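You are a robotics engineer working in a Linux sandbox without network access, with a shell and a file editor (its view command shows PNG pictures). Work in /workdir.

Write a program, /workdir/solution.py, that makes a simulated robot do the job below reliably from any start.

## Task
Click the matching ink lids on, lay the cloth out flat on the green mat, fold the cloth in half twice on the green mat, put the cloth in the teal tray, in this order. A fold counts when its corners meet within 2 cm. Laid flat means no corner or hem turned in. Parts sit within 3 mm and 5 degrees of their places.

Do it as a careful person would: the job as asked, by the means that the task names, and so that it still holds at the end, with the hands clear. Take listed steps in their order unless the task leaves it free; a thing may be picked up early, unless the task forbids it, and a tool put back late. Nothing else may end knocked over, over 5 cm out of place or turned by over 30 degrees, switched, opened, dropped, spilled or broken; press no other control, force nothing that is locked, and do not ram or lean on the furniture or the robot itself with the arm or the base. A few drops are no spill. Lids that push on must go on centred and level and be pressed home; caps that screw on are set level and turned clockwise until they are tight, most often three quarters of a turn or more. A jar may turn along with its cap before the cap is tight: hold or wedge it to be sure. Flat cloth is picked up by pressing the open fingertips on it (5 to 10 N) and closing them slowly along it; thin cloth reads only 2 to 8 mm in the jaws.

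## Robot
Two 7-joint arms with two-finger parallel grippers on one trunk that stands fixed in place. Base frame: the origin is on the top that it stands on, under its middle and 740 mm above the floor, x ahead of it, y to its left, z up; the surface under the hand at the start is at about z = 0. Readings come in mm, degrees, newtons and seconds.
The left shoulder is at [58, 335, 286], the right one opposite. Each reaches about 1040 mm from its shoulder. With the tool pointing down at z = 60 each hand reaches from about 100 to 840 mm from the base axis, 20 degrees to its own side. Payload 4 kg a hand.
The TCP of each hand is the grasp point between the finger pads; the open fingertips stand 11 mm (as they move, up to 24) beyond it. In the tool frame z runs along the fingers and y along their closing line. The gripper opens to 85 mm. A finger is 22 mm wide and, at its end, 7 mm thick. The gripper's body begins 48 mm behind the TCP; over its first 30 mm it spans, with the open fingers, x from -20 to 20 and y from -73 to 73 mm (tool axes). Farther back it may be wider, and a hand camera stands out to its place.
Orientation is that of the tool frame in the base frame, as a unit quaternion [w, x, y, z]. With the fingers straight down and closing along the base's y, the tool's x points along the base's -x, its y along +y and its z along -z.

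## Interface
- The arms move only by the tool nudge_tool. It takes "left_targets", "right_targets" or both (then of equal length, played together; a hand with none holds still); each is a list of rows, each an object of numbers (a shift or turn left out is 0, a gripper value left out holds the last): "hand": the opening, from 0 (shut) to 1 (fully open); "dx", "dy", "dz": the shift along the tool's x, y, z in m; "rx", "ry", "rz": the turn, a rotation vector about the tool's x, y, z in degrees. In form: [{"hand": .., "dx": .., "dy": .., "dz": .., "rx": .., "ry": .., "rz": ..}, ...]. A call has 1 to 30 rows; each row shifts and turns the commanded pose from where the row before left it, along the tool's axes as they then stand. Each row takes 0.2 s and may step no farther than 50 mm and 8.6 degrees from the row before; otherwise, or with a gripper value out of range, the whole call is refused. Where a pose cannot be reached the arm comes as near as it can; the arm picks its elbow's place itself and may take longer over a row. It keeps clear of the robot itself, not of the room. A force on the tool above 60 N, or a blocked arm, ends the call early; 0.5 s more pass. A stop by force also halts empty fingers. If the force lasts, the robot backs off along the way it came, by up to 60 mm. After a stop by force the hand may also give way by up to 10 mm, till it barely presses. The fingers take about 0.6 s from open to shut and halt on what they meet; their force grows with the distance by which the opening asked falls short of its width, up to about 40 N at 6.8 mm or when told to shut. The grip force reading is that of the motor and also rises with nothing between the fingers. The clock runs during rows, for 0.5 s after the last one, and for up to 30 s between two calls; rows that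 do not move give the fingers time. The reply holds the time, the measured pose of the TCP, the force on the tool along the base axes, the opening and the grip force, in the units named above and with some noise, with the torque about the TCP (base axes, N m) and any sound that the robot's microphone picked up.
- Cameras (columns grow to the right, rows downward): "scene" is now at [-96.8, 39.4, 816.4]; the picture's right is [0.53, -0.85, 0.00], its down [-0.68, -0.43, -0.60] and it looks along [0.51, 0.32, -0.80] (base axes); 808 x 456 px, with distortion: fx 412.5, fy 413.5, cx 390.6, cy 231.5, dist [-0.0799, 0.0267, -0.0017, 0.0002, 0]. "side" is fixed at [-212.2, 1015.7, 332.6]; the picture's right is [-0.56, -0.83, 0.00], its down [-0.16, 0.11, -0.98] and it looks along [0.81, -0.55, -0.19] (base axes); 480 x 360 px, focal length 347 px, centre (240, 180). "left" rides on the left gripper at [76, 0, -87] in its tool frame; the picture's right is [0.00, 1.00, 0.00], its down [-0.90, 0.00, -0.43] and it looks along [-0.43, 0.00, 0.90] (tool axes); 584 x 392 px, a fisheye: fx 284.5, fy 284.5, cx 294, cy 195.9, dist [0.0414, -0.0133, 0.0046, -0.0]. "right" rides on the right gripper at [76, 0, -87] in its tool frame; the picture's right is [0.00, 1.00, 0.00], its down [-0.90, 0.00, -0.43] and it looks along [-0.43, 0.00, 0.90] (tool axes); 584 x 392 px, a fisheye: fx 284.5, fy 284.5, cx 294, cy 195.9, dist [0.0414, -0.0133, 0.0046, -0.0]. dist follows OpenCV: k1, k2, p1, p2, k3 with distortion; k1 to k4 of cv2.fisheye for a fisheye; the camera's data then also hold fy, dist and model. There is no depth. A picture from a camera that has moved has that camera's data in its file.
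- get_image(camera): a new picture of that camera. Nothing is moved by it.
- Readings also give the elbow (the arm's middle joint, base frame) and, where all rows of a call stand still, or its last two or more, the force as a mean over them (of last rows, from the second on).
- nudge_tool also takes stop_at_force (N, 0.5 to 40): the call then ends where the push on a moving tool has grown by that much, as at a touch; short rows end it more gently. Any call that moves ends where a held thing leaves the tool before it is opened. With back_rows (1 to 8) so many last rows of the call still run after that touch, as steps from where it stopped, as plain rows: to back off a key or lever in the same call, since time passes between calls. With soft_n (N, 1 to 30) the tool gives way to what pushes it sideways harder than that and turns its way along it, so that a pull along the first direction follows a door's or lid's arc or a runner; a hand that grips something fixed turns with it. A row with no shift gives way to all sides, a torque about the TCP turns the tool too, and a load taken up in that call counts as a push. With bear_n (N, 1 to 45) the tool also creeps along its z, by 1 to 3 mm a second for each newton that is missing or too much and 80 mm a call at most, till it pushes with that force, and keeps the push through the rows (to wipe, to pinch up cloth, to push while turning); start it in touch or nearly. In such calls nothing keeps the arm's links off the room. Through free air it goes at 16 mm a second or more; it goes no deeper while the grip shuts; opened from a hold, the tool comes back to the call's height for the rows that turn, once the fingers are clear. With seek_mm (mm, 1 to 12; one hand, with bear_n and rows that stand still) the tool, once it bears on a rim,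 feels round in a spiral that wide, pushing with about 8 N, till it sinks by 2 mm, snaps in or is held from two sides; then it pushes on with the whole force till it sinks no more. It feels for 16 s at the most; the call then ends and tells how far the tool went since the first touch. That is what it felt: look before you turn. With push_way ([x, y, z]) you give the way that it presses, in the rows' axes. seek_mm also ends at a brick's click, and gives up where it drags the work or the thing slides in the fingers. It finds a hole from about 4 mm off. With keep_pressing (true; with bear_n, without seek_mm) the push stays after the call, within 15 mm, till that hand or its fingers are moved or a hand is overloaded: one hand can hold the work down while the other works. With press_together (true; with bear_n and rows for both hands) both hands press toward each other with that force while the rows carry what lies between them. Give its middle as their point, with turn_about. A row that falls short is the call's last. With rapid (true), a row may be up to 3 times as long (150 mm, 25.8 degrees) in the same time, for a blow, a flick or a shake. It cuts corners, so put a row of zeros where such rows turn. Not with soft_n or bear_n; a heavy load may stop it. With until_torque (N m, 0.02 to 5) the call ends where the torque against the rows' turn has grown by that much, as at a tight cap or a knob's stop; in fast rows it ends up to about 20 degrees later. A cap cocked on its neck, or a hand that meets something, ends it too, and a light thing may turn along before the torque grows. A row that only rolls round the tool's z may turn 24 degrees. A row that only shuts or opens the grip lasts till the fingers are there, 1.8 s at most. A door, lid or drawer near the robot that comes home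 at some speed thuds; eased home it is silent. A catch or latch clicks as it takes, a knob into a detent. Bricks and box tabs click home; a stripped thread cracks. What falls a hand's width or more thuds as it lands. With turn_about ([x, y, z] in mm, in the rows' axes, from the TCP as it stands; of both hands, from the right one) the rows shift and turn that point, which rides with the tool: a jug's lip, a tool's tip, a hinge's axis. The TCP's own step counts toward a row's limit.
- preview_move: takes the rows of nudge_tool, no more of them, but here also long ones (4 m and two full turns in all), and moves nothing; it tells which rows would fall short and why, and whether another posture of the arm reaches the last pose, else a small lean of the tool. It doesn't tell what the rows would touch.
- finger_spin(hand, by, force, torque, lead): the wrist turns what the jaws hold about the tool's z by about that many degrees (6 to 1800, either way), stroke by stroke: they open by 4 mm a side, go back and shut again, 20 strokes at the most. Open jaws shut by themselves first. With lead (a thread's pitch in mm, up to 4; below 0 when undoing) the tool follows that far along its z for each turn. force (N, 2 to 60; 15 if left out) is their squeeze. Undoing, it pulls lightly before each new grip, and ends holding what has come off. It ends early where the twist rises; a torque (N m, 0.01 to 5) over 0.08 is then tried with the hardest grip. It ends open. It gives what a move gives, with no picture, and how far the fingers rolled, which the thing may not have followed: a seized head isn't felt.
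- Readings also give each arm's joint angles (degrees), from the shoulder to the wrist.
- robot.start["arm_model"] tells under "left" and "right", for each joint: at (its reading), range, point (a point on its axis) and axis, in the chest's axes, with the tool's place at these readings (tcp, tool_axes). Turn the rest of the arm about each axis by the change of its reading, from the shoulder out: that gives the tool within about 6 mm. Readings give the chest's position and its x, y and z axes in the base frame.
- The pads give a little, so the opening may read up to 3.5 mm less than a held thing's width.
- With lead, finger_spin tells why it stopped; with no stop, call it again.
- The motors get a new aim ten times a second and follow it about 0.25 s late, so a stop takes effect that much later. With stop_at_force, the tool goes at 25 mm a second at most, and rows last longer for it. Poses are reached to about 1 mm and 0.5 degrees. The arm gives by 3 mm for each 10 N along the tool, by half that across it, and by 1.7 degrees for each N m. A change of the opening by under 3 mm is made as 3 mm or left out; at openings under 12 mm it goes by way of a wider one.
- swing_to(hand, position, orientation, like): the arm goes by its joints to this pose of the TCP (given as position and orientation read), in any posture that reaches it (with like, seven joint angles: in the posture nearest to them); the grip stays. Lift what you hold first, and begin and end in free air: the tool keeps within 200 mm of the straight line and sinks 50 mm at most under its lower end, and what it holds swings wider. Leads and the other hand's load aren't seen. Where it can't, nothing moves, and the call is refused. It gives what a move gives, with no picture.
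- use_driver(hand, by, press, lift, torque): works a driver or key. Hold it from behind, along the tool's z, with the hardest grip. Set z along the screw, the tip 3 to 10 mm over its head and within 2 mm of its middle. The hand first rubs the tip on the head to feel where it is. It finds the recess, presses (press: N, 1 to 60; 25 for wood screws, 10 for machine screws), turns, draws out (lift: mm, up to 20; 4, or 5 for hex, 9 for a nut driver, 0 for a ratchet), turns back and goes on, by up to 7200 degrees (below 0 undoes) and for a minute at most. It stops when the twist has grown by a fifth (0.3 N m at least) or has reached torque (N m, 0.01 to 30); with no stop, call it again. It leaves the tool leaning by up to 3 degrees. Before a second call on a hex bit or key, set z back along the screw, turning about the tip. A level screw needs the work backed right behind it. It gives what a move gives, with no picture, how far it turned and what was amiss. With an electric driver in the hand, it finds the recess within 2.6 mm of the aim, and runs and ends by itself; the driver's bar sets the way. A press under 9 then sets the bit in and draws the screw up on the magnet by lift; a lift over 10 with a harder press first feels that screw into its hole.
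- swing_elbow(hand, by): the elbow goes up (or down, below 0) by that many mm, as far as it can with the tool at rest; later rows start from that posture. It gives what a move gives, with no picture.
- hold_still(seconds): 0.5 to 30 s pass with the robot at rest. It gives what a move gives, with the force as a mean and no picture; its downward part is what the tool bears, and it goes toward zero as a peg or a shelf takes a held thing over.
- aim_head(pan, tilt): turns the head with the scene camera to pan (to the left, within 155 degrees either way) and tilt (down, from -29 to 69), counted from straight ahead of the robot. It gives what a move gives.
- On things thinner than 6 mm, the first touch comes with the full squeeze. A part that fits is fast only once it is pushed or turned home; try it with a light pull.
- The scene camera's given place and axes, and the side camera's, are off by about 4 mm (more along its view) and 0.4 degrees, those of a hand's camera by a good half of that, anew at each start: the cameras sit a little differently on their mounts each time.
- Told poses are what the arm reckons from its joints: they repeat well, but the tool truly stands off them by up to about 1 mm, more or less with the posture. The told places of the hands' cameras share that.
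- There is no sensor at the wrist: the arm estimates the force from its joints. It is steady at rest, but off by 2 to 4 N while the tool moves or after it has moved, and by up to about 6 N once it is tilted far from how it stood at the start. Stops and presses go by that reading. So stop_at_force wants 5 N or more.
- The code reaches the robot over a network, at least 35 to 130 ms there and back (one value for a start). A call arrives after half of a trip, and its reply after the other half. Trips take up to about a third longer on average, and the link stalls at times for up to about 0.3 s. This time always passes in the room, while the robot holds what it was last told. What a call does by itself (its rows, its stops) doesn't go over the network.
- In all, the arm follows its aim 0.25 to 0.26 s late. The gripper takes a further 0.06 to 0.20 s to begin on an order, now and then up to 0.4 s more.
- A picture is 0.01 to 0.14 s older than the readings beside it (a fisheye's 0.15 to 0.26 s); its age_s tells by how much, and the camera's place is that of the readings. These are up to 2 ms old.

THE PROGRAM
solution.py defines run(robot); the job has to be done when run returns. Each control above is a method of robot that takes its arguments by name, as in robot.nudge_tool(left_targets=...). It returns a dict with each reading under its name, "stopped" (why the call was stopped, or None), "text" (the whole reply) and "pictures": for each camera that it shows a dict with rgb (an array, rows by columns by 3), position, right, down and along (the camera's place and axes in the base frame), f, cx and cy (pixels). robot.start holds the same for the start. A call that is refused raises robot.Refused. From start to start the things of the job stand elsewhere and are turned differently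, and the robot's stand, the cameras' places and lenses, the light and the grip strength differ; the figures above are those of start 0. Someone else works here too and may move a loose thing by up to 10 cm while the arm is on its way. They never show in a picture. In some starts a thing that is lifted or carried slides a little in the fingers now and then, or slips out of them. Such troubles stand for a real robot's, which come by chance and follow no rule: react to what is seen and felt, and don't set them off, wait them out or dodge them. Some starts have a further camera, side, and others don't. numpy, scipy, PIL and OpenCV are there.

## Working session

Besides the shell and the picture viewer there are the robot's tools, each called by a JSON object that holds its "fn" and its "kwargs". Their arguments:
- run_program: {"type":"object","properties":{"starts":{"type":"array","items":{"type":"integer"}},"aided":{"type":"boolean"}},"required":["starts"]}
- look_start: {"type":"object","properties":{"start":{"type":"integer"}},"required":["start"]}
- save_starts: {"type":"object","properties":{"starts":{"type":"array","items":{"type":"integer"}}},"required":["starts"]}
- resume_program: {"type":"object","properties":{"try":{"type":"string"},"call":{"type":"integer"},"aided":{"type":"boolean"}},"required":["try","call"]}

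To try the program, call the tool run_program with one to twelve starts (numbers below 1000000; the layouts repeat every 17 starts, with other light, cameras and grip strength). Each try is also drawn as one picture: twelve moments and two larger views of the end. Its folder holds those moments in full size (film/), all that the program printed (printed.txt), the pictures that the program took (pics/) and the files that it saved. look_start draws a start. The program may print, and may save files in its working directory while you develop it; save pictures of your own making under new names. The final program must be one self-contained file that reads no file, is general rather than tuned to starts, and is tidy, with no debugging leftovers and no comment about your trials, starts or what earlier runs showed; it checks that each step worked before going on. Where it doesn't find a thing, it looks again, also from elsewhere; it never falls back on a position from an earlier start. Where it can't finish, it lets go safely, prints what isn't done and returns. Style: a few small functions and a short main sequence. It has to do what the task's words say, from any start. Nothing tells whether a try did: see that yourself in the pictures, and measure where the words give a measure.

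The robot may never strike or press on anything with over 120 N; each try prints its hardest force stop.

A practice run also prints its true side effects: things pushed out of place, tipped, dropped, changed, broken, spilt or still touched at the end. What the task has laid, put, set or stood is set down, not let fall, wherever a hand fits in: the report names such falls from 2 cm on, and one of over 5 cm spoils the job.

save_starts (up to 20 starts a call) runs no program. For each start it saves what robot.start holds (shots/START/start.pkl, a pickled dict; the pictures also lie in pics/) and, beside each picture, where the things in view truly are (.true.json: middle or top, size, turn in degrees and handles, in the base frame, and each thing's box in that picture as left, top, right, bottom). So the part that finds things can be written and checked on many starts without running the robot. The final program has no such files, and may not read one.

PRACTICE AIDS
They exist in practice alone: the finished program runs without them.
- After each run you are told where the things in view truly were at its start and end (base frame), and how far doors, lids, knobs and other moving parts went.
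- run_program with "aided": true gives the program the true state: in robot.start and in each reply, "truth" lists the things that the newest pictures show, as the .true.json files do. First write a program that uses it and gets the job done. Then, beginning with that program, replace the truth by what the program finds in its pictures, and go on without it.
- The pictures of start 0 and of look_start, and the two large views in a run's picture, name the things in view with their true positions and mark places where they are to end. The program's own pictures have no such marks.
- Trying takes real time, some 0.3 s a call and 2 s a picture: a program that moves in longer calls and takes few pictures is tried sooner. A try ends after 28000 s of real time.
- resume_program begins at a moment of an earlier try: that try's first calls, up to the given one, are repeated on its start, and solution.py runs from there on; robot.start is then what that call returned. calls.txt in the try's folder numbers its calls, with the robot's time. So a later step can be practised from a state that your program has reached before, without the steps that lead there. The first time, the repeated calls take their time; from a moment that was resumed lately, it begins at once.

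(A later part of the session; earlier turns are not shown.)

```bash
cd /workdir; cat dev/cloth.py | head -420
```

```text
# ---------------------------------------------------------------- looking round

CAMERA = (76, 0, -87)                        # a hand's camera, in the tool frame
PARKED = pose((330, -200), 220, 20)          # where the right hand waits
CLOTH = np.array([277., 316.])               # the cloth's sides, mm


def look_down(arms, xy, yaw, height):
    """A picture from the left hand's camera that has xy in the middle of its clear part."""
    for tilt in range(10, 60, 2):
        eye = np.r_[xy - height * np.tan(np.radians(tilt - 9.5)) * way(yaw), height]
        p = np.r_[eye - attitude(yaw, tilt).apply(CAMERA), yaw, tilt, 0]
        if reaches(L, p):
            break
    arms.unflip()
    arms.raise_elbows()
    arms.insist(*[{L: (p, 85), R: (PARKED, 85)}] * 3)
    return arms.look(L)


def find_green(arms, name, near, z, sides):
    """Look for the mat or the tray near a place, then beside it, and measure it from above."""
    for aside in (0, 120, -120):
        far = look_down(arms, near + way(135) * aside, 45, 450)
        for picture in (far, None):
            rough = green_thing(picture or arms.look('scene'), near, z, sides)
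            close = rough and green_thing(look_down(arms, rough.middle, rough.yaw, 450), rough.middle, z, sides)
            if close:
                return close
    raise Trouble(f'the {name} cannot be found')


def find_cloth(arms, mat, near, height=470, z=4):
    """Look for the cloth near a place, then elsewhere, till it is seen whole."""
    for xy in (near, mat.middle, mat.at(-300, -130), mat.at(0, -230), mat.at(-500, -100), mat.at(280, 0)):
        for _ in range(2):
            view = View(look_down(arms, xy, mat.yaw, height), xy, 300, z, 1.5)
            mask = cloth_mask(view, mat)
            if mask is None:
                break
            cloth = Cloth(view, mask)
            log('   cloth', mat.own(cloth.middle), f'{100 * cloth.area / CLOTH.prod():.0f}', cloth.whole, mat.own(cloth.corners()))  #DBG
            if cloth.whole and gap(cloth.middle, xy) < 120:
                return cloth
            xy, height = cloth.middle, 500
    raise Trouble('the cloth cannot be found')


# ---------------------------------------------------------------- the block of ink pads

def find_block(arms, near):
    for aside in (0, 60, -60):
        ink = ink_things(look_down(arms, near + aside * way(135), 45, 400), LID_ON_PAD[1][1])
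        if not ink:
            arms.go(L, pose((400, 560), 300, 45))
            ink = ink_things(arms.look('scene'), LID_ON_PAD[1][1])
        if ink:
            log('   block', ink.middle, ink.yaw)  #DBG
            return Frame(ink.middle, ink.yaw, BLOCK)
    raise Trouble('the block of ink pads cannot be found')


def move_block(arms, block, goal):
    """Take the block by its long sides and set it down with its middle at goal, turned as it was."""
    for _ in range(4):
        yaw = 20 + wrap(block.yaw - 20, 180)
        tilt = min(over(L, xy, 0, yaw)[4] for xy in (block.middle, goal))
        at = lambda xy, z, opening: (over(L, xy, z - sink(opening), yaw, tilt), opening)
        arms.go(L, at(block.middle, 70, 85))
        if arms.go(L, at(block.middle, 40, 85)) and arms.go(L, at(block.middle, 4, 85), step=5, stop_at_force=10):
            arms.go(L, at(block.middle, 3, 58), at(block.middle, 3, 58))
            arms.go(L, (arms.aim[L], 0))
            held = arms.aim[L]
            shift = np.r_[goal - block.middle, 0, 0, 0, 0]
            if abs(arms.opening(L) - BLOCK[1]) < 6:
                arms.go(L, held + [0, 0, 8, 0, 0, 0], held + shift + [0, 0, 8, 0, 0, 0], step=20)
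                arms.go(L, raised(arms.aim[L] - [0, 0, 11, 0, 0, 0], 0), step=2, stop_at_force=10)
        arms.go(L, (arms.aim[L], 85))
        arms.go(L, raised(arms.aim[L], 100))
        block = find_block(arms, goal)
        if gap(block.middle, goal) < 12:
            return block
    raise Trouble('the block of ink pads could not be moved')


def clear_mat(arms, mat, block, cloth):
    """If the block stands on the mat, set it beside it; returns where the block is then."""
    if mat.outside(rectangle(block.middle, block.yaw, *BLOCK)).min() > 5:
        return block
    spots = [mat.at(-mat.size[0] / 2 - a, b) for a in (125, 165) for b in (80, 110, 50)]
    return move_block(arms, block, max(spots, key=lambda xy: min(Frame(xy, block.yaw, BLOCK).outside(cloth.outline).min(), 50)))


# ---------------------------------------------------------------- handling cloth

PRESS = {L: 9, R: 14}                        # how far the fingertips are aimed into what they press on, mm
PATIENCE = 1800                              # when the last go at spreading the cloth may begin, s
WALL = -325                                  # the hands stay to the left of this, in the mat's axes


def sink(opening):
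    """How much higher the fingertips stand when open than when shut."""
    return 13 * (opening / 85) ** 2.4


def over(hand, xy, z, yaw, tilt=0, roll=0):
    """The pose with the shut fingertips' lowest edge at xy, z, as near that tilt as the arm reaches."""
    poses = (pose(xy, z + 11 * abs(np.sin(np.radians(t))), yaw, t, roll) for t in sorted(range(-60, 75), key=lambda t: abs(t - tilt)))
    return next((p for p in poses if reaches(hand, p)), pose(xy, z, yaw, 30))


def turned_to(xy, z, turn, opening):
    """The pose of a tool so turned that has the lowest corner of its fingertips at xy, z."""
    low = np.abs(turn.as_matrix()[2, :2]) @ (11, opening / 2 + 6)
    yaw, pitch, roll = turn.as_euler('ZYX', degrees=True)
    return pose(xy, z + low - sink(opening), yaw, -pitch, wrap(roll - 180))


def leaning(xy, z, yaw):
    """The goal with the left fingertips at xy, z, the tool leaning away from the shoulder as far as the reach asks."""
    axis = np.r_[way(outward(L, xy) - 90), 0]
    for lean in range(80):
        p = turned_to(xy, z, Rotation.from_rotvec(axis * lean, degrees=True) * attitude(yaw, 0), 0)
        if np.linalg.norm(wrist(L, p)) <= REACH[1]:
            break
    return {L: p}


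def held(hand, xy, z, bar, splay=0, lean=0, opening=0):
    """The goal with the fingertips' lowest corner at xy, z: tilted along the bar, then leant about it as the reach asks."""
    for angle in sorted(range(-70, 70), key=lambda angle: abs(angle - lean)) + [lean]:
        turn = Rotation.from_rotvec(np.r_[way(bar), 0] * -angle, degrees=True) * attitude(bar, splay)
        p = turned_to(xy, z, turn, opening)
        if reaches(hand, p):
            break
    return p, opening


class Grip:
    """The fingertips of one hand on the cloth: where they meet, with which yaw and tilt, and from which opening."""

    def __init__(self, hand, xy, yaw, tilt=0, opening=50, floor=2):
        self.hand, self.xy, self.yaw, self.opening, self.floor = hand, xy, yaw, opening, floor
        self.tilt = over(hand, xy, floor - 15, yaw, tilt)[4]
        self.press = np.interp(gap(xy, SHOULDER[hand][:2]), (450, 750), (6, PRESS[hand]))

    def at(self, z, opening=0, shift=0, roll=0):
        """The goal that has the fingertips so high above the floor, and shifted so far."""
        return over(self.hand, self.xy + shift, self.floor + z - sink(opening), self.yaw, self.tilt, roll), opening

    def closing(self, share, z=None):
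        """The goal with this share of the opening left, pressing unless a height is given."""
        return self.at(z or -self.press, share * self.opening if share > 0.25 else 0)


def pinch(arms, grips):
    """Press the open fingertips on the cloth and close them along it; true if all hands hold cloth."""
    at = lambda share, z=None: {g.hand: g.closing(share, z) for g in grips}
    if arms.halted(at(1, 110), at(1, 50)) or arms.halted(at(1, 25), at(1, 8), at(1, -2), at(1), step=26):
        return False
    log('NOTE', [arms.reading[g.hand + '_force'] for g in grips])  #DBG
    arms.insist(*map(at, np.linspace(0.9, 0.2, 8)))
    arms.squeeze(*at(0))
    log('GRIP', [(arms.opening(g.hand), g.tilt) for g in grips])  #DBG
    return holds_cloth(arms, grips)


def holds_cloth(arms, grips):
    return all(1 < arms.opening(g.hand) < 20 for g in grips)


def unpinch(arms, grips):
    """Undo a pinch: press down, open the fingertips along the cloth and lift them."""
    stages = [{g.hand: g.closing(share) for g in grips} for share in np.linspace(0.3, 1, 8)]
    if not arms.halted({g.hand: g.closing(0) for g in grips}, step=15):
        arms.insist(stages[0])
        arms.move(*stages[1:])
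    let_go(arms, [g.hand for g in grips], grips[0].opening)


def let_go(arms, hands, opening):
    arms.insist({hand: (arms.aim[hand], opening) for hand in hands})
    arms.insist({hand: raised(arms.aim[hand], 130) for hand in hands}, step=30)


def drag(arms, mat, strokes):
    """Slide the cloth under the shut fingertips, held as upright as the reach allows; each stroke is a start and a shift."""
    def at(share, z):
        places = {hand: start + share * shift for hand, (start, shift) in strokes.items()}
        return {hand: (over(hand, xy, z + 2 * (mat.outside(xy) < 5) - (hand == R), outward(hand, xy)), 0) for hand, xy in places.items()}

    if not (arms.halted(at(0, 110), at(0, 45)) or arms.halted(at(0, 8), at(0, -1.5), step=20)):
        arms.move(*(at(share, -1.5) for share in (0.25, 0.5, 0.75, 1)), step=10)
        log('NOTE drag', [(arms.reading[hand + '_force'][2], arms.aim[hand][4].round()) for hand in strokes])  #DBG
    arms.insist({hand: raised(arms.aim[hand], 80) for hand in strokes})


# ---------------------------------------------------------------- laying the cloth out

def off_block(xy, yaw, block):
    """The place nearest xy at which the open fingers don't touch the block."""
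    while block.outside(rectangle(xy, yaw, 22, 66)).min() < 6:
        xy = xy + 2 * unit(xy - block.at(np.clip(block.own(xy)[0], -80, 80), 0))
    return xy


def facing(cloth, mat, ends):
    """The way that a side of the cloth faces, as the nearest of the mat's own axes."""
    out = way(heading(ends[1] - ends[0]) + 90)
    a, b = mat.axes @ out * np.sign(out @ (np.mean(ends, 0) - cloth.middle))
    return np.array([np.sign(a), 0] if abs(a) > abs(b) else [0, np.sign(b)])


def clear_grip(mat, block, hand, xy, yaw, tilt):
    """A grip near xy that keeps the fingers off the block, the hand's body above it, and the wrist off the wall."""
    a, b = mat.own(off_block(xy, yaw, block))
    xy = mat.at(a, max(b, WALL))
    tilt = min(tilt, max(0, int(a + 600) // 6)) if hand == R else tilt
    yaw = outward(hand, xy) + np.clip(wrap(yaw - outward(hand, xy)), -125, 125)
    for turn in np.linspace(0, wrap(outward(hand, xy) - yaw), 20):
        grip = Grip(hand, xy, yaw + turn, tilt, P['opening'], 2 * (mat.outside(xy) < 0))
        p = grip.at(0)[0]
        if reaches(hand, p) and mat.own((wrist(hand, p) + SHOULDER[hand])[:2])[1] > WALL - 1 and grip.tilt < 46:
            break
    return grip


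def spread(arms, mat, block, ends, out, span, finish=None):
    """Take the cloth at the ends of a side, let it hang and draw it out flat the way that side faces.

    A side that runs along the mat is drawn across the mat; one that runs across it, along the free table beside it.
    """
    along = np.abs(out[::-1])
    ends = dict(zip((R, L), sorted(ends, key=lambda xy: mat.own(xy) @ (along + (0, 0.3)))))
    turn = wrap(heading(ends[L] - ends[R]) - heading(along @ mat.axes))
    lane = np.clip(mat.own(rectangle(block.middle, block.yaw, *BLOCK))[:, 1].min() - 175, -180, -140)
    finish = finish or {(0, 1): (span / 2 - 145, 165), (0, -1): (span / 2 - 145, -190), (-1, 0): (-520, lane), (1, 0): (-230, lane)}[tuple(out)]
    place = lambda hand, back, span: mat.at(*(finish - back * out + (1 if hand == L else -1) * span / 2 * along))
    yaws = {R: mat.yaw + 18 * (out[1] > 0), L: mat.yaw + 45 * along[1]}
    tilts = {hand: over(hand, place(hand, 0, span), -10, yaws[hand], 15 * along[0])[4] for hand in yaws}
    grips = [clear_grip(mat, block, hand, xy, (yaws[L] if hand == L else mat.yaw) + turn, min(tilts[hand], P['tilt'])) for hand, xy in ends.items()]
    hang = lambda back, z, span: {hand: over(hand, place(hand, back, span), z, yaws[hand], tilts[hand]) for hand in yaws}
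    if not pinch(arms, grips):
        let_go(arms, yaws, 50)
        return False
    slack = min(max(gap(*ends.values()), 170), span)
    apart = (slack - gap(*ends.values())) / 2 * unit(ends[L] - ends[R])
    arms.move({g.hand: g.at(130, 0, apart if g.hand == L else -apart) for g in grips}, step=35)
    if not holds_cloth(arms, grips):
        log('NOTE lost at first lift')  #DBG
        arms.insist({g.hand: g.at(15) for g in grips}, step=25)
        let_go(arms, yaws, 50)
        return False
    run_up = P['runup'] if out[1] > 0 else 320
    arms.insist(hang(200, 325, slack), hang(run_up, 325, slack), step=35)
    if not arms.move(hang(run_up, 325, span), step=4, stop_at_force=13):
        span = gap(arms.tip(L), arms.tip(R)) - 12
    log('SPAN', span)  #DBG
    peek(arms, 'hang')  #DBG
    arms.raise_elbows()
    arms.insist(hang(run_up - 20, 270, span), hang(run_up - 230, 55, span), hang(0, 12, span), step=30)
    unpinch(arms, [Grip(hand, place(hand, 0, span), yaws[hand], tilts[hand], P['release'], 2 * (out[1] > 0)) for hand in yaws])
    return True


def trail(arms, mat, block, cloth, tip, inset):
    """Lift the top layer by a tip and trail the cloth down the free table; what trails last is a true corner."""
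    xy, yaw = cloth.within(tip, inset), mat.yaw - 60
    hang = lambda a, z: {L: over(L, mat.at(a, -190), z, yaw)}
    grip = clear_grip(mat, block, L, xy, yaw + wrap(heading(xy - tip) + 90 - yaw, 180), 0)
    grip.opening = 40
    if not (pinch(arms, [grip]) and arms.insist({L: raised(arms.aim[L], 150)}, step=25) and holds_cloth(arms, [grip])):
        let_go(arms, [L], 50)
        return find_cloth(arms, mat, cloth.middle)
    arms.insist({L: raised(arms.aim[L], 250)}, hang(-20, 430), step=35)
    peek(arms, 'shaken')  #DBG
    arms.insist(hang(-400, 60), hang(-540, 12), step=35)
    unpinch(arms, [Grip(L, mat.at(-540, -190), yaw, 0, P['release'], 0)])
    return find_cloth(arms, mat, mat.at(-370, -190), 500)


def open_out(arms, mat, block, cloth):
    """Bring out the two ends of a hem, however the cloth is folded; returns the cloth and how to take it next.

    Trailed from a corner, the cloth ends in the opposite one; stretched between these two, it lies as a triangle.
    """
    extreme = lambda a, b: cloth.outline[(mat.own(cloth.outline) @ (a, b)).argmax()]
    for tries in range(8):
        tip = extreme(-1, -1) if mat.outside(cloth.middle) < 0 else extreme(0, 1) if tries % 4 == 3 else extreme(1, 0)
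        cloth = trail(arms, mat, block, cloth, tip, P['insets'][tries % 3])
        log('NOTE rope', gap(extreme(-1, 0), extreme(1, 0)))  #DBG
        if mat.own(extreme(-1, 0))[0] < -500 and gap(extreme(-1, 0), extreme(1, 0)) > P['rope']:
            spread(arms, mat, block, [cloth.within(extreme(a, 0), 22) for a in (-1, 1)], np.array([0, -1]), 380, (-370, -265))
            cloth = find_cloth(arms, mat, mat.at(-370, -200), 500)
            side = extreme(-1, 0), extreme(-0.35, 1)
            log('NOTE hem', gap(*side), cloth.area / CLOTH.prod() * 100)  #DBG
            if gap(*side) > 200 and cloth.area > 0.36 * CLOTH.prod():
                return cloth, ([cloth.within(end, 20) for end in side], np.array([-1, 0]), CLOTH[int(gap(*side) > 295)] - 42)
    return cloth, next_hold(cloth, mat, np.zeros(2))


def best_side(cloth, mat, last):
    """The side to take next: with square corners, in reach, and not the one that was just held."""
    corners = cloth.corners()

    def merit(ends):
        out = facing(cloth, mat, ends)
        reach = gap(ends, SHOULDER[R][:2]).min() < 935 and mat.own(ends)[:, 1].min() > WALL - 30
        worth = sum(map(cloth.squareness, ends)) + 0.15 * abs(out[1]) - 0.3 * (out @ last > 0) + 2 * reach
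        log('   side', out, np.array([cloth.squareness(e) * 100 for e in ends]), gap(*ends), round(worth, 2))  #DBG
        return worth

    return max((corners[[i - 1, i]] for i in range(4)), key=merit)


def flat_frame(cloth, mat):
    """The rectangle that the cloth would cover if its straight hems stayed where they are."""
    def misfit(p):
        outside = Frame(p[:2], p[2], size).outside(cloth.outline[::3])
        return np.sum(np.maximum(outside - 2, 0) / 3 - 1 / (1 + (outside / 4) ** 2))

    around = Frame.round(cloth.outline, mat.yaw)
    size = CLOTH if around.size[0] < 296 else CLOTH[::-1]
    fits = [optimize.minimize(misfit, np.r_[around.at(*(size - around.size) / 2 * sign), around.yaw], method='Powell')
            for sign in product((-1, 1), repeat=2)]
    best = min(fits, key=lambda fit: fit.fun).x
    return Frame(best[:2], best[2], size)


def flaws(cloth, frame):
    """Where the outline falls short of the flat cloth's: by how much, the place and the way out; worst first."""
    found = []
    for a, b in product((-1, 0, 1), repeat=2):
        if a or b:
            ideal, out = frame.at(*frame.size / 2 * (a, b)), unit(np.array([a, b]) @ frame.axes)
            edge = cloth.outline[gap(cloth.outline, ideal).argmin()]
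            found.append(((ideal - edge) @ out - 3 * abs(a * b), edge, out))
    return sorted(found, key=lambda flaw: -flaw[0])


def lies_flat(cloth, frame):
    """Whether the outline follows the flat cloth's all the way round."""
    log('   flat?', -frame.outside(cloth.outline).min(), frame.outside(cloth.outline).max())  #DBG
    outside = frame.outside(cloth.outline)
    return outside.min() > -9.5 and outside.max() < 15


def place_for(frame, mat):
    """Where on the mat the flat cloth belongs: at its near right corner, which both hands reach best."""
    return Frame(mat.at(*(frame.size - mat.size) / 2 + (22, 20)), mat.yaw, frame.size)


def in_place(cloth, mat):
    own = mat.own(cloth.corners())
    return mat.outside(cloth.outline).max() < -5 and np.sort(own[:, 0])[1] < -145


def slide(arms, mat, cloth, frame, b):
    """Pull the cloth by its left or right hem till its middle is at b; what is tucked under behind rolls out."""
    side = 1 if b > mat.own(frame.middle)[1] else -1
    goal = Frame(mat.at(mat.own(place_for(frame, mat).middle)[0], b), mat.yaw, frame.size)
    own, strokes = frame.own(cloth.outline), {}
    for hand, end in ((R, -1), (L, 1)):
        cornered = gap(own, frame.size / 2 * (end, side)).min() < 12
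        a, hem = own[np.argmax(side * own[:, 1] - 3 * np.abs(end * own[:, 0] - frame.size[0] / 2 + (25 if cornered else 65)))]
        start = frame.at(a, hem - side * 18)
        strokes[hand] = (start, goal.at(a, side * (frame.size[1] / 2 - 18)) - start)
    log('SLIDE', side, round(b), [(mat.own(s[0]).round().tolist(), (s[1] @ mat.axes.T).round().tolist()) for s in strokes.values()])  #DBG
    drag(arms, mat, strokes)


def brush(arms, corner, inward, far):
    """Stroke outwards over a corner, from so far within it, and press its tip down."""
    at = lambda far, z: (over(L, corner + far * inward, z, outward(L, corner)), 0)
    arms.go(L, raised(arms.aim[L], 70), at(far, 50))
    arms.go(L, *([at(far, 7), at(22, 6)] if far > 40 else [at(far, 28)]), at(9, 1), at(9, 50), step=14)


def smooth(arms, mat, cloth):
    """Slide the cloth off the mat and back on either side, so that the mat's edges turn out tucked hems.

    Returns the cloth, and whether it lies flat in its place.
    """
    patted = brushed = False
    for done in range(P['rounds'] + 2):
        if cloth.area < 0.62 * CLOTH.prod() or mat.outside(cloth.middle) > 0:
            break
        frame = flat_frame(cloth, mat)
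        flat, on_left = lies_flat(cloth, frame), mat.own(cloth.outline)[:, 1].max() > mat.size[1] / 2 - 8
        log('FLAWS', mat.own(frame.middle), frame.yaw - mat.yaw, frame.size, [(round(f[0]), frame.own(frame.middle + f[2]).round().astype(int).tolist()) for f in flaws(cloth, frame)])  #DBG
        ready, beyond = flat and in_place(cloth, mat), (mat.size[1] - frame.size[1]) / 2 + 54
        if ready and patted:
            return cloth, True
        patted = ready
        if ready or (done > 3 and not (flat or on_left or brushed)):
            brushed = brushed or not ready
            for corner in rectangle(frame.middle, frame.yaw, *frame.size):
                if ready or gap(cloth.outline, corner).min() > 12:
                    log('PAT' if ready else 'BRUSH', frame.own(corner))  #DBG
                    brush(arms, corner, unit(frame.middle - corner), 32 if ready else 65)
        elif flat or on_left:
            slide(arms, mat, cloth, frame, mat.own(place_for(frame, mat).middle)[1])
        elif done < P['rounds'] - 1:
            slide(arms, mat, cloth, frame, beyond if mat.own(frame.middle)[1] < -30 else -beyond)
        else:
            break
        cloth = find_cloth(arms, mat, mat.middle)
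    return cloth, False


def way_to_mend(cloth, mat):
    """The ways that the side to take faces now and afterwards, for a tuck that no slide mends; else None.

    A turned-in near or far hem asks for a quarter turn; a corner tucked under, for turning the cloth over.
    """
    frame = flat_frame(cloth, mat)
    short = lambda place: gap(cloth.outline, frame.at(*frame.size / 2 * place)).min()
    corner = max(product((-1, 1), repeat=2), key=short)
```

```bash
cd /workdir; cat dev/cloth.py | tail -n +421
```

```text
    if max(short((-1, 0)), short((1, 0))) > 18:
        log('NOTE quarter')  #DBG
        return (-1, 0), (0, 1)
    if max(short((0, -1)), short((0, 1))) < 10 and short(corner) > 14:
        log('NOTE turnover', corner)  #DBG
        return (0, -corner[1]), (0, corner[1])


def next_hold(cloth, mat, last):
    """The two places to pinch, the way that their side is to face, and how far apart they will be when it is taut."""
    if cloth.area < 0.42 * CLOTH.prod():
        side = cloth.horns()
        return [cloth.within(end, 22) for end in side], facing(cloth, mat, side), P['span1']
    side = best_side(cloth, mat, last)
    out = facing(cloth, mat, side)
    mend = cloth.area > 0.7 * CLOTH.prod() and mat.outside(cloth.middle) < 0 and way_to_mend(cloth, mat)
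    if mend:
        corners = cloth.corners()
        side = max((corners[[i - 1, i]] for i in range(4)), key=lambda ends: mat.own(ends).sum(0) @ mend[0])
        out = np.array(mend[1])
    along = unit(side[1] - side[0])
    ends = side + P['inset'] * way(heading(along) + 90) + [18 * along, -18 * along]
    return ends, out, CLOTH[int(gap(*side) > 290 or out[0] != 0)] - 39 - P['slack']


def lay_flat(arms, mat, block, cloth, folded):
    """Spread the cloth from one side after another; where that leads nowhere, open it out anew."""
    cloth, flat = smooth(arms, mat, cloth)
    for done in range(5):
        if flat:
            return cloth
        hold = next_hold(cloth, mat, np.zeros(2))
        if done or (folded and cloth.area < 0.62 * CLOTH.prod()):
            cloth, hold = open_out(arms, mat, block, cloth)
        for _ in range(P['passes']):
            if arms.reading['time_s'] > PATIENCE:
                raise Trouble('the cloth will not lie flat in good time')
            ends, out, span = hold
            log('PASS', out, [mat.own(e).round().tolist() for e in ends], gap(ends, SHOULDER[R][:2]).min())  #DBG
            if gap(ends, SHOULDER[R][:2]).min() > 950 or gap(*ends) < 90:
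                break
            near = mat.at(-10, 50 * out[1]) if out[1] else mat.at(-390, -170)
            near = near if spread(arms, mat, block, *hold) else cloth.middle
            cloth, flat = smooth(arms, mat, find_cloth(arms, mat, near))
            if flat:
                return cloth
            hold = next_hold(cloth, mat, out)
    raise Trouble('the cloth does not lie flat')


# ---------------------------------------------------------------- folding


def peek(arms, what):  #DBG
    if P.get('peek'): arms.look('side'); report(arms, 'PEEK ' + what)  #DBG


def report(arms, what):  #DBG
    if 'cloth' not in arms.truth: return log(what)  #DBG
    k, m = np.array(arms.truth['cloth']['own_corners'], float), Frame(np.array(arms.truth['green mat']['top'][:2]), 45, (380, 360))  #DBG
    d = gap(k[:, None], k[None]); pairs = min(((d[0, 1], d[2, 3]), (d[0, 3], d[1, 2])), key=max)  #DBG
    log(what, np.c_[m.own(k[:, :2]), k[:, 2]].round().astype(int).tolist(), 'pairs', np.array(pairs).round(), 'all', round(d.max()), 'open', arms.truth['cloth']['lies_open'])  #DBG


def fold_first(arms, mat, cloth):
    """Lift the cloth by its midline, so that its halves hang together, and lay it down with the crease on the left."""
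    flat = Frame.round(cloth.outline, mat.yaw)
    corners = cloth.corners()
    near, far = corners[np.argsort(flat.own(corners)[:, 0])].reshape(2, 2, 2).mean(1) - 1.5 * mat.axes[1]
    grips = [Grip(R, near + P['in1R'] * way(flat.yaw), flat.yaw, 38, P['open1']), Grip(L, far - P['in1L'] * way(flat.yaw), flat.yaw, 10, P['open1'])]
    drop = flat.size[1] / 2 - 27
    crease = drop + 32 - mat.size[1] / 2
    at = lambda b, z, lean=0, opening=0: {g.hand: held(g.hand, mat.at(mat.own(g.xy)[0], crease + b), z, mat.yaw, g.tilt, lean, opening) for g in grips}
    if not (pinch(arms, grips) and arms.move({g.hand: g.at(22) for g in grips}, step=15) and holds_cloth(arms, grips)):
        return unpinch(arms, grips)
    arms.insist({g.hand: g.at(drop + 35) for g in grips}, at(-280, drop + 25), step=30)
    peek(arms, 'hang1')  #DBG
    arms.insist(at(-150, drop - 18, 10), at(-75, 60, 25), at(-25, 18, 35), at(0, 8, 35), step=18)
    arms.insist(at(0, 8, 35, 18))
    arms.insist(at(18, 30, 35, 18), at(18, 120, 10, 18), step=15)


def on_crease(xy, z, bar, opening=0):
    """The goal for the left hand at a crease that runs along bar, with the cloth to its right."""
    return {L: held(L, xy, z, bar, 0, 15, opening)}


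def take_crease(arms, xy, bar, thickness):
    """Rest one fingertip on the cloth at xy and push the crease up against it with the other, which slides on the mat."""
    lean = lambda opening: int(min(60 * thickness / (opening + 7), 18))
    at = lambda z, opening: {L: held(L, xy + opening / 2 * way(bar + 90), z, bar, 0, lean(opening), opening)}
    arms.move(at(110, 46), at(40, 46))
    if not arms.halted(at(14, 46), step=5, stop_at_force=14):
        arms.move(at(P['zc'], 46), step=7)
        log('NOTE', arms.reading[L + '_force'], arms.aim[L])  #DBG
        arms.insist(*(at(P['zc'], opening) for opening in range(41, 10, -5)), at(2, 0))
    arms.squeeze(L)
    log('GRIP', arms.opening(L))  #DBG
    return 1 < arms.opening(L) < 4 + 1.2 * thickness


def leave_crease(arms):
    here = arms.aim[L]
    arms.insist({L: (here + [0, 0, 2, 0, 0, 0], 20)})
    arms.insist({L: here + np.r_[11 * way(here[3] + 90), 25, 0, 0, 0]}, {L: here + np.r_[8 * way(here[3] + 90), 90, 0, 0, 0]}, step=15)


def tow_to_edge(arms, mat, strip, edge, bite, thickness):
    """Draw the strip round a bend, like a trailer, till it lies across the mat and its leading end juts over the table's edge."""
    nose = max(20, mat.own(strip.at(strip.size[0] / 2, -strip.size[1] / 2))[1] - edge + 14)
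    hitch, goal = strip.at(strip.size[0] / 2 - nose, bite - strip.size[1] / 2), edge + P['jut'] - nose
    arm, ahead = gap(hitch, strip.middle), heading(hitch - strip.middle)
    length, turn = arm + strip.size @ strip.size / 12 / arm, mat.yaw + 86 - strip.yaw
    turn += 4 * (turn > -30)
    place = lambda t, radius: hitch + length * (way(ahead + t) - way(ahead)) + radius * (way(ahead + t + 90) - way(ahead + 90))
    radius = min(range(0, 400, 4), key=lambda radius: abs(mat.own(place(turn, radius))[1] - edge)) if turn < -30 else 0
    a, b = mat.own(place(turn, radius))
    if take_crease(arms, hitch, strip.yaw - 180, thickness):
        bend = [on_crease(place(t, radius), 10, strip.yaw + t - 180) for t in np.linspace(0, turn, 13 if radius else 3)]
        log('NOTE tow', length, radius, a, b)  #DBG
        arms.move(*bend, on_crease(mat.at(a + 0.45 * (goal - b), goal), 10, strip.yaw + turn - 180), step=25)
    leave_crease(arms)


def edgewise(xy, z, bar, splay, lean, opening):
    """The goal for the left hand with the middle of its fingertips at xy, z, leant so far to the left of bar."""
    for tilt in range(splay, 50):
        yaw, pitch, roll = (Rotation.from_rotvec(np.r_[way(bar), 0] * -lean, degrees=True) * attitude(bar, tilt)).as_euler('ZYX', degrees=True)
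        p = pose(xy, z, yaw, -pitch, wrap(roll - 180))
        if np.linalg.norm(wrist(L, p)) <= REACH[1]:
            break
    return {L: (p, opening)}


def feel_edge(arms, mat):
    """How far to the left of the mat's middle the table ends, felt from the side till two touches agree."""
    at = lambda b, z=6, lean=85: edgewise(mat.at(0, b), z, mat.yaw, P['splay0'], lean, 38)
    side, felt = mat.size[1] / 2, [np.inf]
    arms.move(at(side + 90, 150, 40), at(side + 90, 45, 75))
    if not arms.halted(at(side + 90), step=8, stop_at_force=12):
        for step in (5, 2, 2, 2, 2):
            arms.move(at(side), step=step, stop_at_force=7)
            felt.append(mat.own(arms.tip(L)[:2])[1])
            log('NOTE touch', felt[-1], arms.reading[L + '_force'], arms.reading['stopped'])  #DBG
            arms.move(at(felt[-1] + 9))
            if abs(felt[-1] - felt[-2]) < 3:
                break
    arms.move(at(side + 70, 60, 70), at(side + 60, 160, 30))
    if len(felt) < 2 or abs(felt[-1] - felt[-2]) >= 3:
        raise Trouble('the edge of the table cannot be felt')
    return felt[-1]


class End:
    """The end of the strip that juts over the table's edge, and the place on it that the left hand takes."""

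    def __init__(self, mat, strip, edge):
        self.out, self.bar, self.length = way(strip.yaw), strip.yaw - 90, strip.size[0]
        self.hem = strip.at(self.length / 2, strip.size[1] / 2 - P['grip2'])
        self.jut = mat.own(self.hem)[1] - edge
        self.depth = min(self.jut - 3.5, P['depth'])

    def at(self, depth, z=0, opening=0, lean=85):
        return edgewise(self.hem - depth * self.out, z, self.bar, P['splay'], lean, opening)

    def resting(self, depth, opening):
        """The goal that has the end lying level on the lower finger."""
        return self.at(depth, opening / 2 + 1, opening)


def take_end(arms, end):
    """Lift the drooping end level and close on its faces; true if both layers are held."""
    under, low = end.jut - 3.5, -5 - max(end.jut - 24, 0)
    arms.move(end.at(-28, 150, 38, 40), end.at(-28, 35, 38, 70))
    arms.move(end.at(-24, low, 38, 70), end.at(under - 6, low, 38, 70), end.at(under - 2, low + 3, 38), end.at(under, low + 5, 38), step=15)
    arms.move(end.at(under * 0.7, 10, 38), end.resting(under * 0.6, 38), end.resting(end.depth, 38), step=5)
    arms.insist(*(end.resting(end.depth, opening) for opening in (30, 22, 14, 0)))
    arms.squeeze(L)
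    log('GRIP', arms.opening(L), 'depth', end.depth)  #DBG
    peek(arms, 'taken')  #DBG
    if 1.5 < arms.opening(L) < 5.5:
        return True
    arms.insist(end.resting(end.depth, 30))
    arms.insist(end.resting(-28, 30), end.at(-28, 150, 38, 40), step=20)
    return False


def fold_second(arms, end):
    """Turn the end that the left hand holds over like a page, and press the corners down."""
    reach = end.length - 2 * end.depth - P['short']
    page = lambda t: end.at(end.depth + reach * (1 - np.cos(np.pi * t)) / 2, P['z2'] * t + P['apex'] * end.length * np.sin(np.pi * t), 0, np.interp(t, (0, P['tl']), (85, -P['lean2'])))
    if arms.halted(*map(page, np.linspace(0, 1, 13)[1:]), step=18):
        return let_go(arms, [L], 18)
    peek(arms, 'over')  #DBG
    leave = lambda back, z, lean=-P['lean2']: end.at(end.depth + reach + back, z, 20, lean)
    arms.insist(leave(0, P['z2'] + 5))
    arms.insist(leave(36, P['z2'] + 9), leave(42, 120, -30), step=15)
    peek(arms, 'left')  #DBG
    pat(arms, end.hem - (end.length - 8) * end.out + (P['grip2'] - 11) * way(end.bar + 180), end.bar)


def pat(arms, xy, yaw):
    """Stroke the loose corners outwards where they stand up, and press them down on one another."""
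    at = lambda inward, z: {L: (over(L, xy + inward * way(yaw + 45), z, yaw), 0)}
    arms.move(at(30, 90), at(30, 40))
    arms.move(at(0, 13), at(0, 4), step=8)
    log('NOTE pat', arms.reading[L + '_force'])  #DBG
    arms.insist(at(0, 90))


def is_rectangle(cloth, size, tolerance):
    """Whether the outline has four straight sides of these lengths."""
    corners = cloth.corners()
    sides = gap(corners, np.roll(corners, 1, 0))
    off = min((sides - np.tile(sizes, 2) for sizes in (size, size[::-1])), key=lambda d: np.abs(d).max())
    bent = max(abs(cv2.pointPolygonTest(np.float32(corners), tuple(map(float, xy)), True)) for xy in cloth.outline[::3])
    log('VERDICT', size, sides, off, bent, gap(corners[0], corners[2]) - gap(corners[1], corners[3]), cloth.area / CLOTH.prod() * 100, 'rumpled', 0)  #DBG
    return max(np.abs(off).max(), bent + 4) < tolerance


def as_strip(cloth, mat, size):
    """The rectangle of the once folded cloth, with the crease on its right; its leading end may be out of sight."""
    seen = max((Frame.round(cloth.outline, mat.yaw + turn) for turn in (90, 180)), key=lambda frame: frame.size[0])
    jutting = mat.own(cloth.outline)[:, 1].max() > mat.size[1] / 2 + 12
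    if abs(seen.size[1] - size[1]) < 16 and seen.size[0] > size[0] - (75 if jutting else 16):
        return Frame(seen.at((size[0] + 3 - seen.size[0]) / 2 * jutting, 0), seen.yaw, size)


def rucked(cloth, strip, mat, edge):
    """Whether the top layer has a ruck where the leading end was pinched."""
    a, b = np.moveaxis(strip.own(cloth.view.xy), 2, 0)
    shading, lying = cloth.shading(), mat.own(cloth.view.xy)[..., 1] < edge - 9
    ahead, behind = (np.nanstd(shading[part & lying & (b < 0)]) for part in (a > strip.size[0] / 2 - 100, a < 0))
    log('NOTE ruck', ahead * 1000, behind * 1000)  #DBG
    return ahead > max(0.011, 1.6 * behind)


def corners_meet(cloth, strip):
    """Whether the packet is square, and the flap neither juts beyond the corners that lay still nor falls short of them."""
    inward = lambda xy: strip.size / 2 + strip.own(xy) * (1, -1)
    outline, places, shading = inward(cloth.outline), inward(cloth.view.xy), cloth.shading()
    beyond = np.maximum(-outline[np.linalg.norm(outline, axis=1) < 40].min(0, initial=40), 0)
    lines = [np.nanmax(shading[(places.min(2) > 13) & (places < far).all(2)], initial=0) for far in (70, strip.size / (2, 1) - 30)]
    log('VERDICT beyond', beyond, np.array(lines) * 1000)  #DBG
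    return is_rectangle(cloth, strip.size / (2, 1), P['tol2']) and np.linalg.norm(beyond) < P['beyond'] and lines[0] < 0.06 and lines[1] < 0.18


def fold_twice(arms, mat, edge, cloth):
    """Fold the flat cloth; returns the packet, or None if a fold went wrong."""
    size, strokes = flat_frame(cloth, mat).size / (1, 2), 0
    fold_first(arms, mat, cloth)
    cloth = find_cloth(arms, mat, mat.at(-30, -80), 400, 6)
    if not is_rectangle(cloth, size, P['tol1']):
        report(arms, 'STAGE BAD STRIP')  #DBG
        return None
    for bite, thickness in P['bites']:
        report(arms, 'STAGE STRIP')  #DBG
        strip = as_strip(cloth, mat, size)
        if not strip:
            return None
        end = End(mat, strip, edge)
        log('NOTE strip', strip.yaw - mat.yaw, strip.size, end.jut)  #DBG
        if rucked(cloth, strip, mat, edge):
            strokes += 1
            if strokes > 2:
                return None
            log('RUB')  #DBG
            drag(arms, mat, {L: (strip.at(*size / 2 - (50, 55)), (4, 13) @ strip.axes)})
        elif end.jut < 17 or abs(strip.yaw - mat.yaw - 90) > 8:
            tow_to_edge(arms, mat, strip, edge, bite, thickness)
        elif take_end(arms, end):
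            fold_second(arms, end)
            cloth = find_cloth(arms, mat, strip.at(-size[0] / 4, 0), 330, 8)
            report(arms, 'STAGE PACKET'); arms.look('side')  #DBG
            return Frame.round(cloth.outline, mat.yaw) if corners_meet(cloth, strip) else None
        cloth = find_cloth(arms, mat, mat.at(-10, 60), 400, 6)


# ---------------------------------------------------------------- into the tray

def way_into_tray(tray, hitch, ahead, packet):
    """The stages that draw the packet over the rim in a curve that leaves it square in the tray."""
    goal, final = tray.at(*(packet.size[::-1] / 2 - P['nose']) * (1, -1)), tray.yaw - P['final']
    scale = gap(hitch, goal)
    knots = [hitch, hitch + 0.39 * scale * way(ahead), goal - 0.9 * scale * way(final), goal]
    stages, axle = [], hitch - 131 * way(ahead)
    for t in np.linspace(0, 1, 25):
        xy = np.array([(1 - t) ** 3, 3 * t * (1 - t) ** 2, 3 * t * t * (1 - t), t ** 3]) @ knots
        axle = xy - 131 * unit(xy - axle)
        z = min(np.interp(tray.outside(xy), (30, 110), (48, 18)), 16 + 0.4 * gap(xy, goal))
        stages.append(leaning(xy, z, heading(xy - axle) - 90))
    return stages


def put_in_tray(arms, mat, packet):
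    """Tow the packet by the corner where its creases meet, since all its layers are tied there; true if it stays folded."""
    for _ in range(P['tows']):
        tray = find_green(arms, 'tray', mat.at(300, 0), 26, (170, 270))
        cloth = find_cloth(arms, mat, packet.middle, 350, 8)
        expected = mat.yaw + np.interp(mat.own(cloth.middle)[0], (30, 300), (43, -35))
        tip = max(cloth.corners(), key=lambda xy: xy @ way(expected))
        ahead = heading(tip - cloth.middle)
        hitch = tip - P['bite2'] * way(ahead)
        if take_crease(arms, hitch, ahead - 90, P['thick4']):
            arms.move(*way_into_tray(tray, hitch, ahead, packet), step=18)
        leave_crease(arms)
        cloth = find_cloth(arms, mat, arms.tip(L)[:2] - 70 * way(arms.aim[L][3] + 90), 380, 10)
        report(arms, 'STAGE TRAY'); arms.look('side')  #DBG
        log('NOTE tray', tray.outside(cloth.outline).max())  #DBG
        log('NOTE size', np.sort(Frame.round(cloth.outline, 0).size) - np.sort(packet.size))  #DBG
        if (np.sort(Frame.round(cloth.outline, 0).size) - np.sort(packet.size)).max() > 22:
            return False
        if tray.outside(cloth.outline).max() < 16:
            return True
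        packet = Frame(cloth.middle, packet.yaw, packet.size)
    raise Trouble('the cloth is not in the tray')
```

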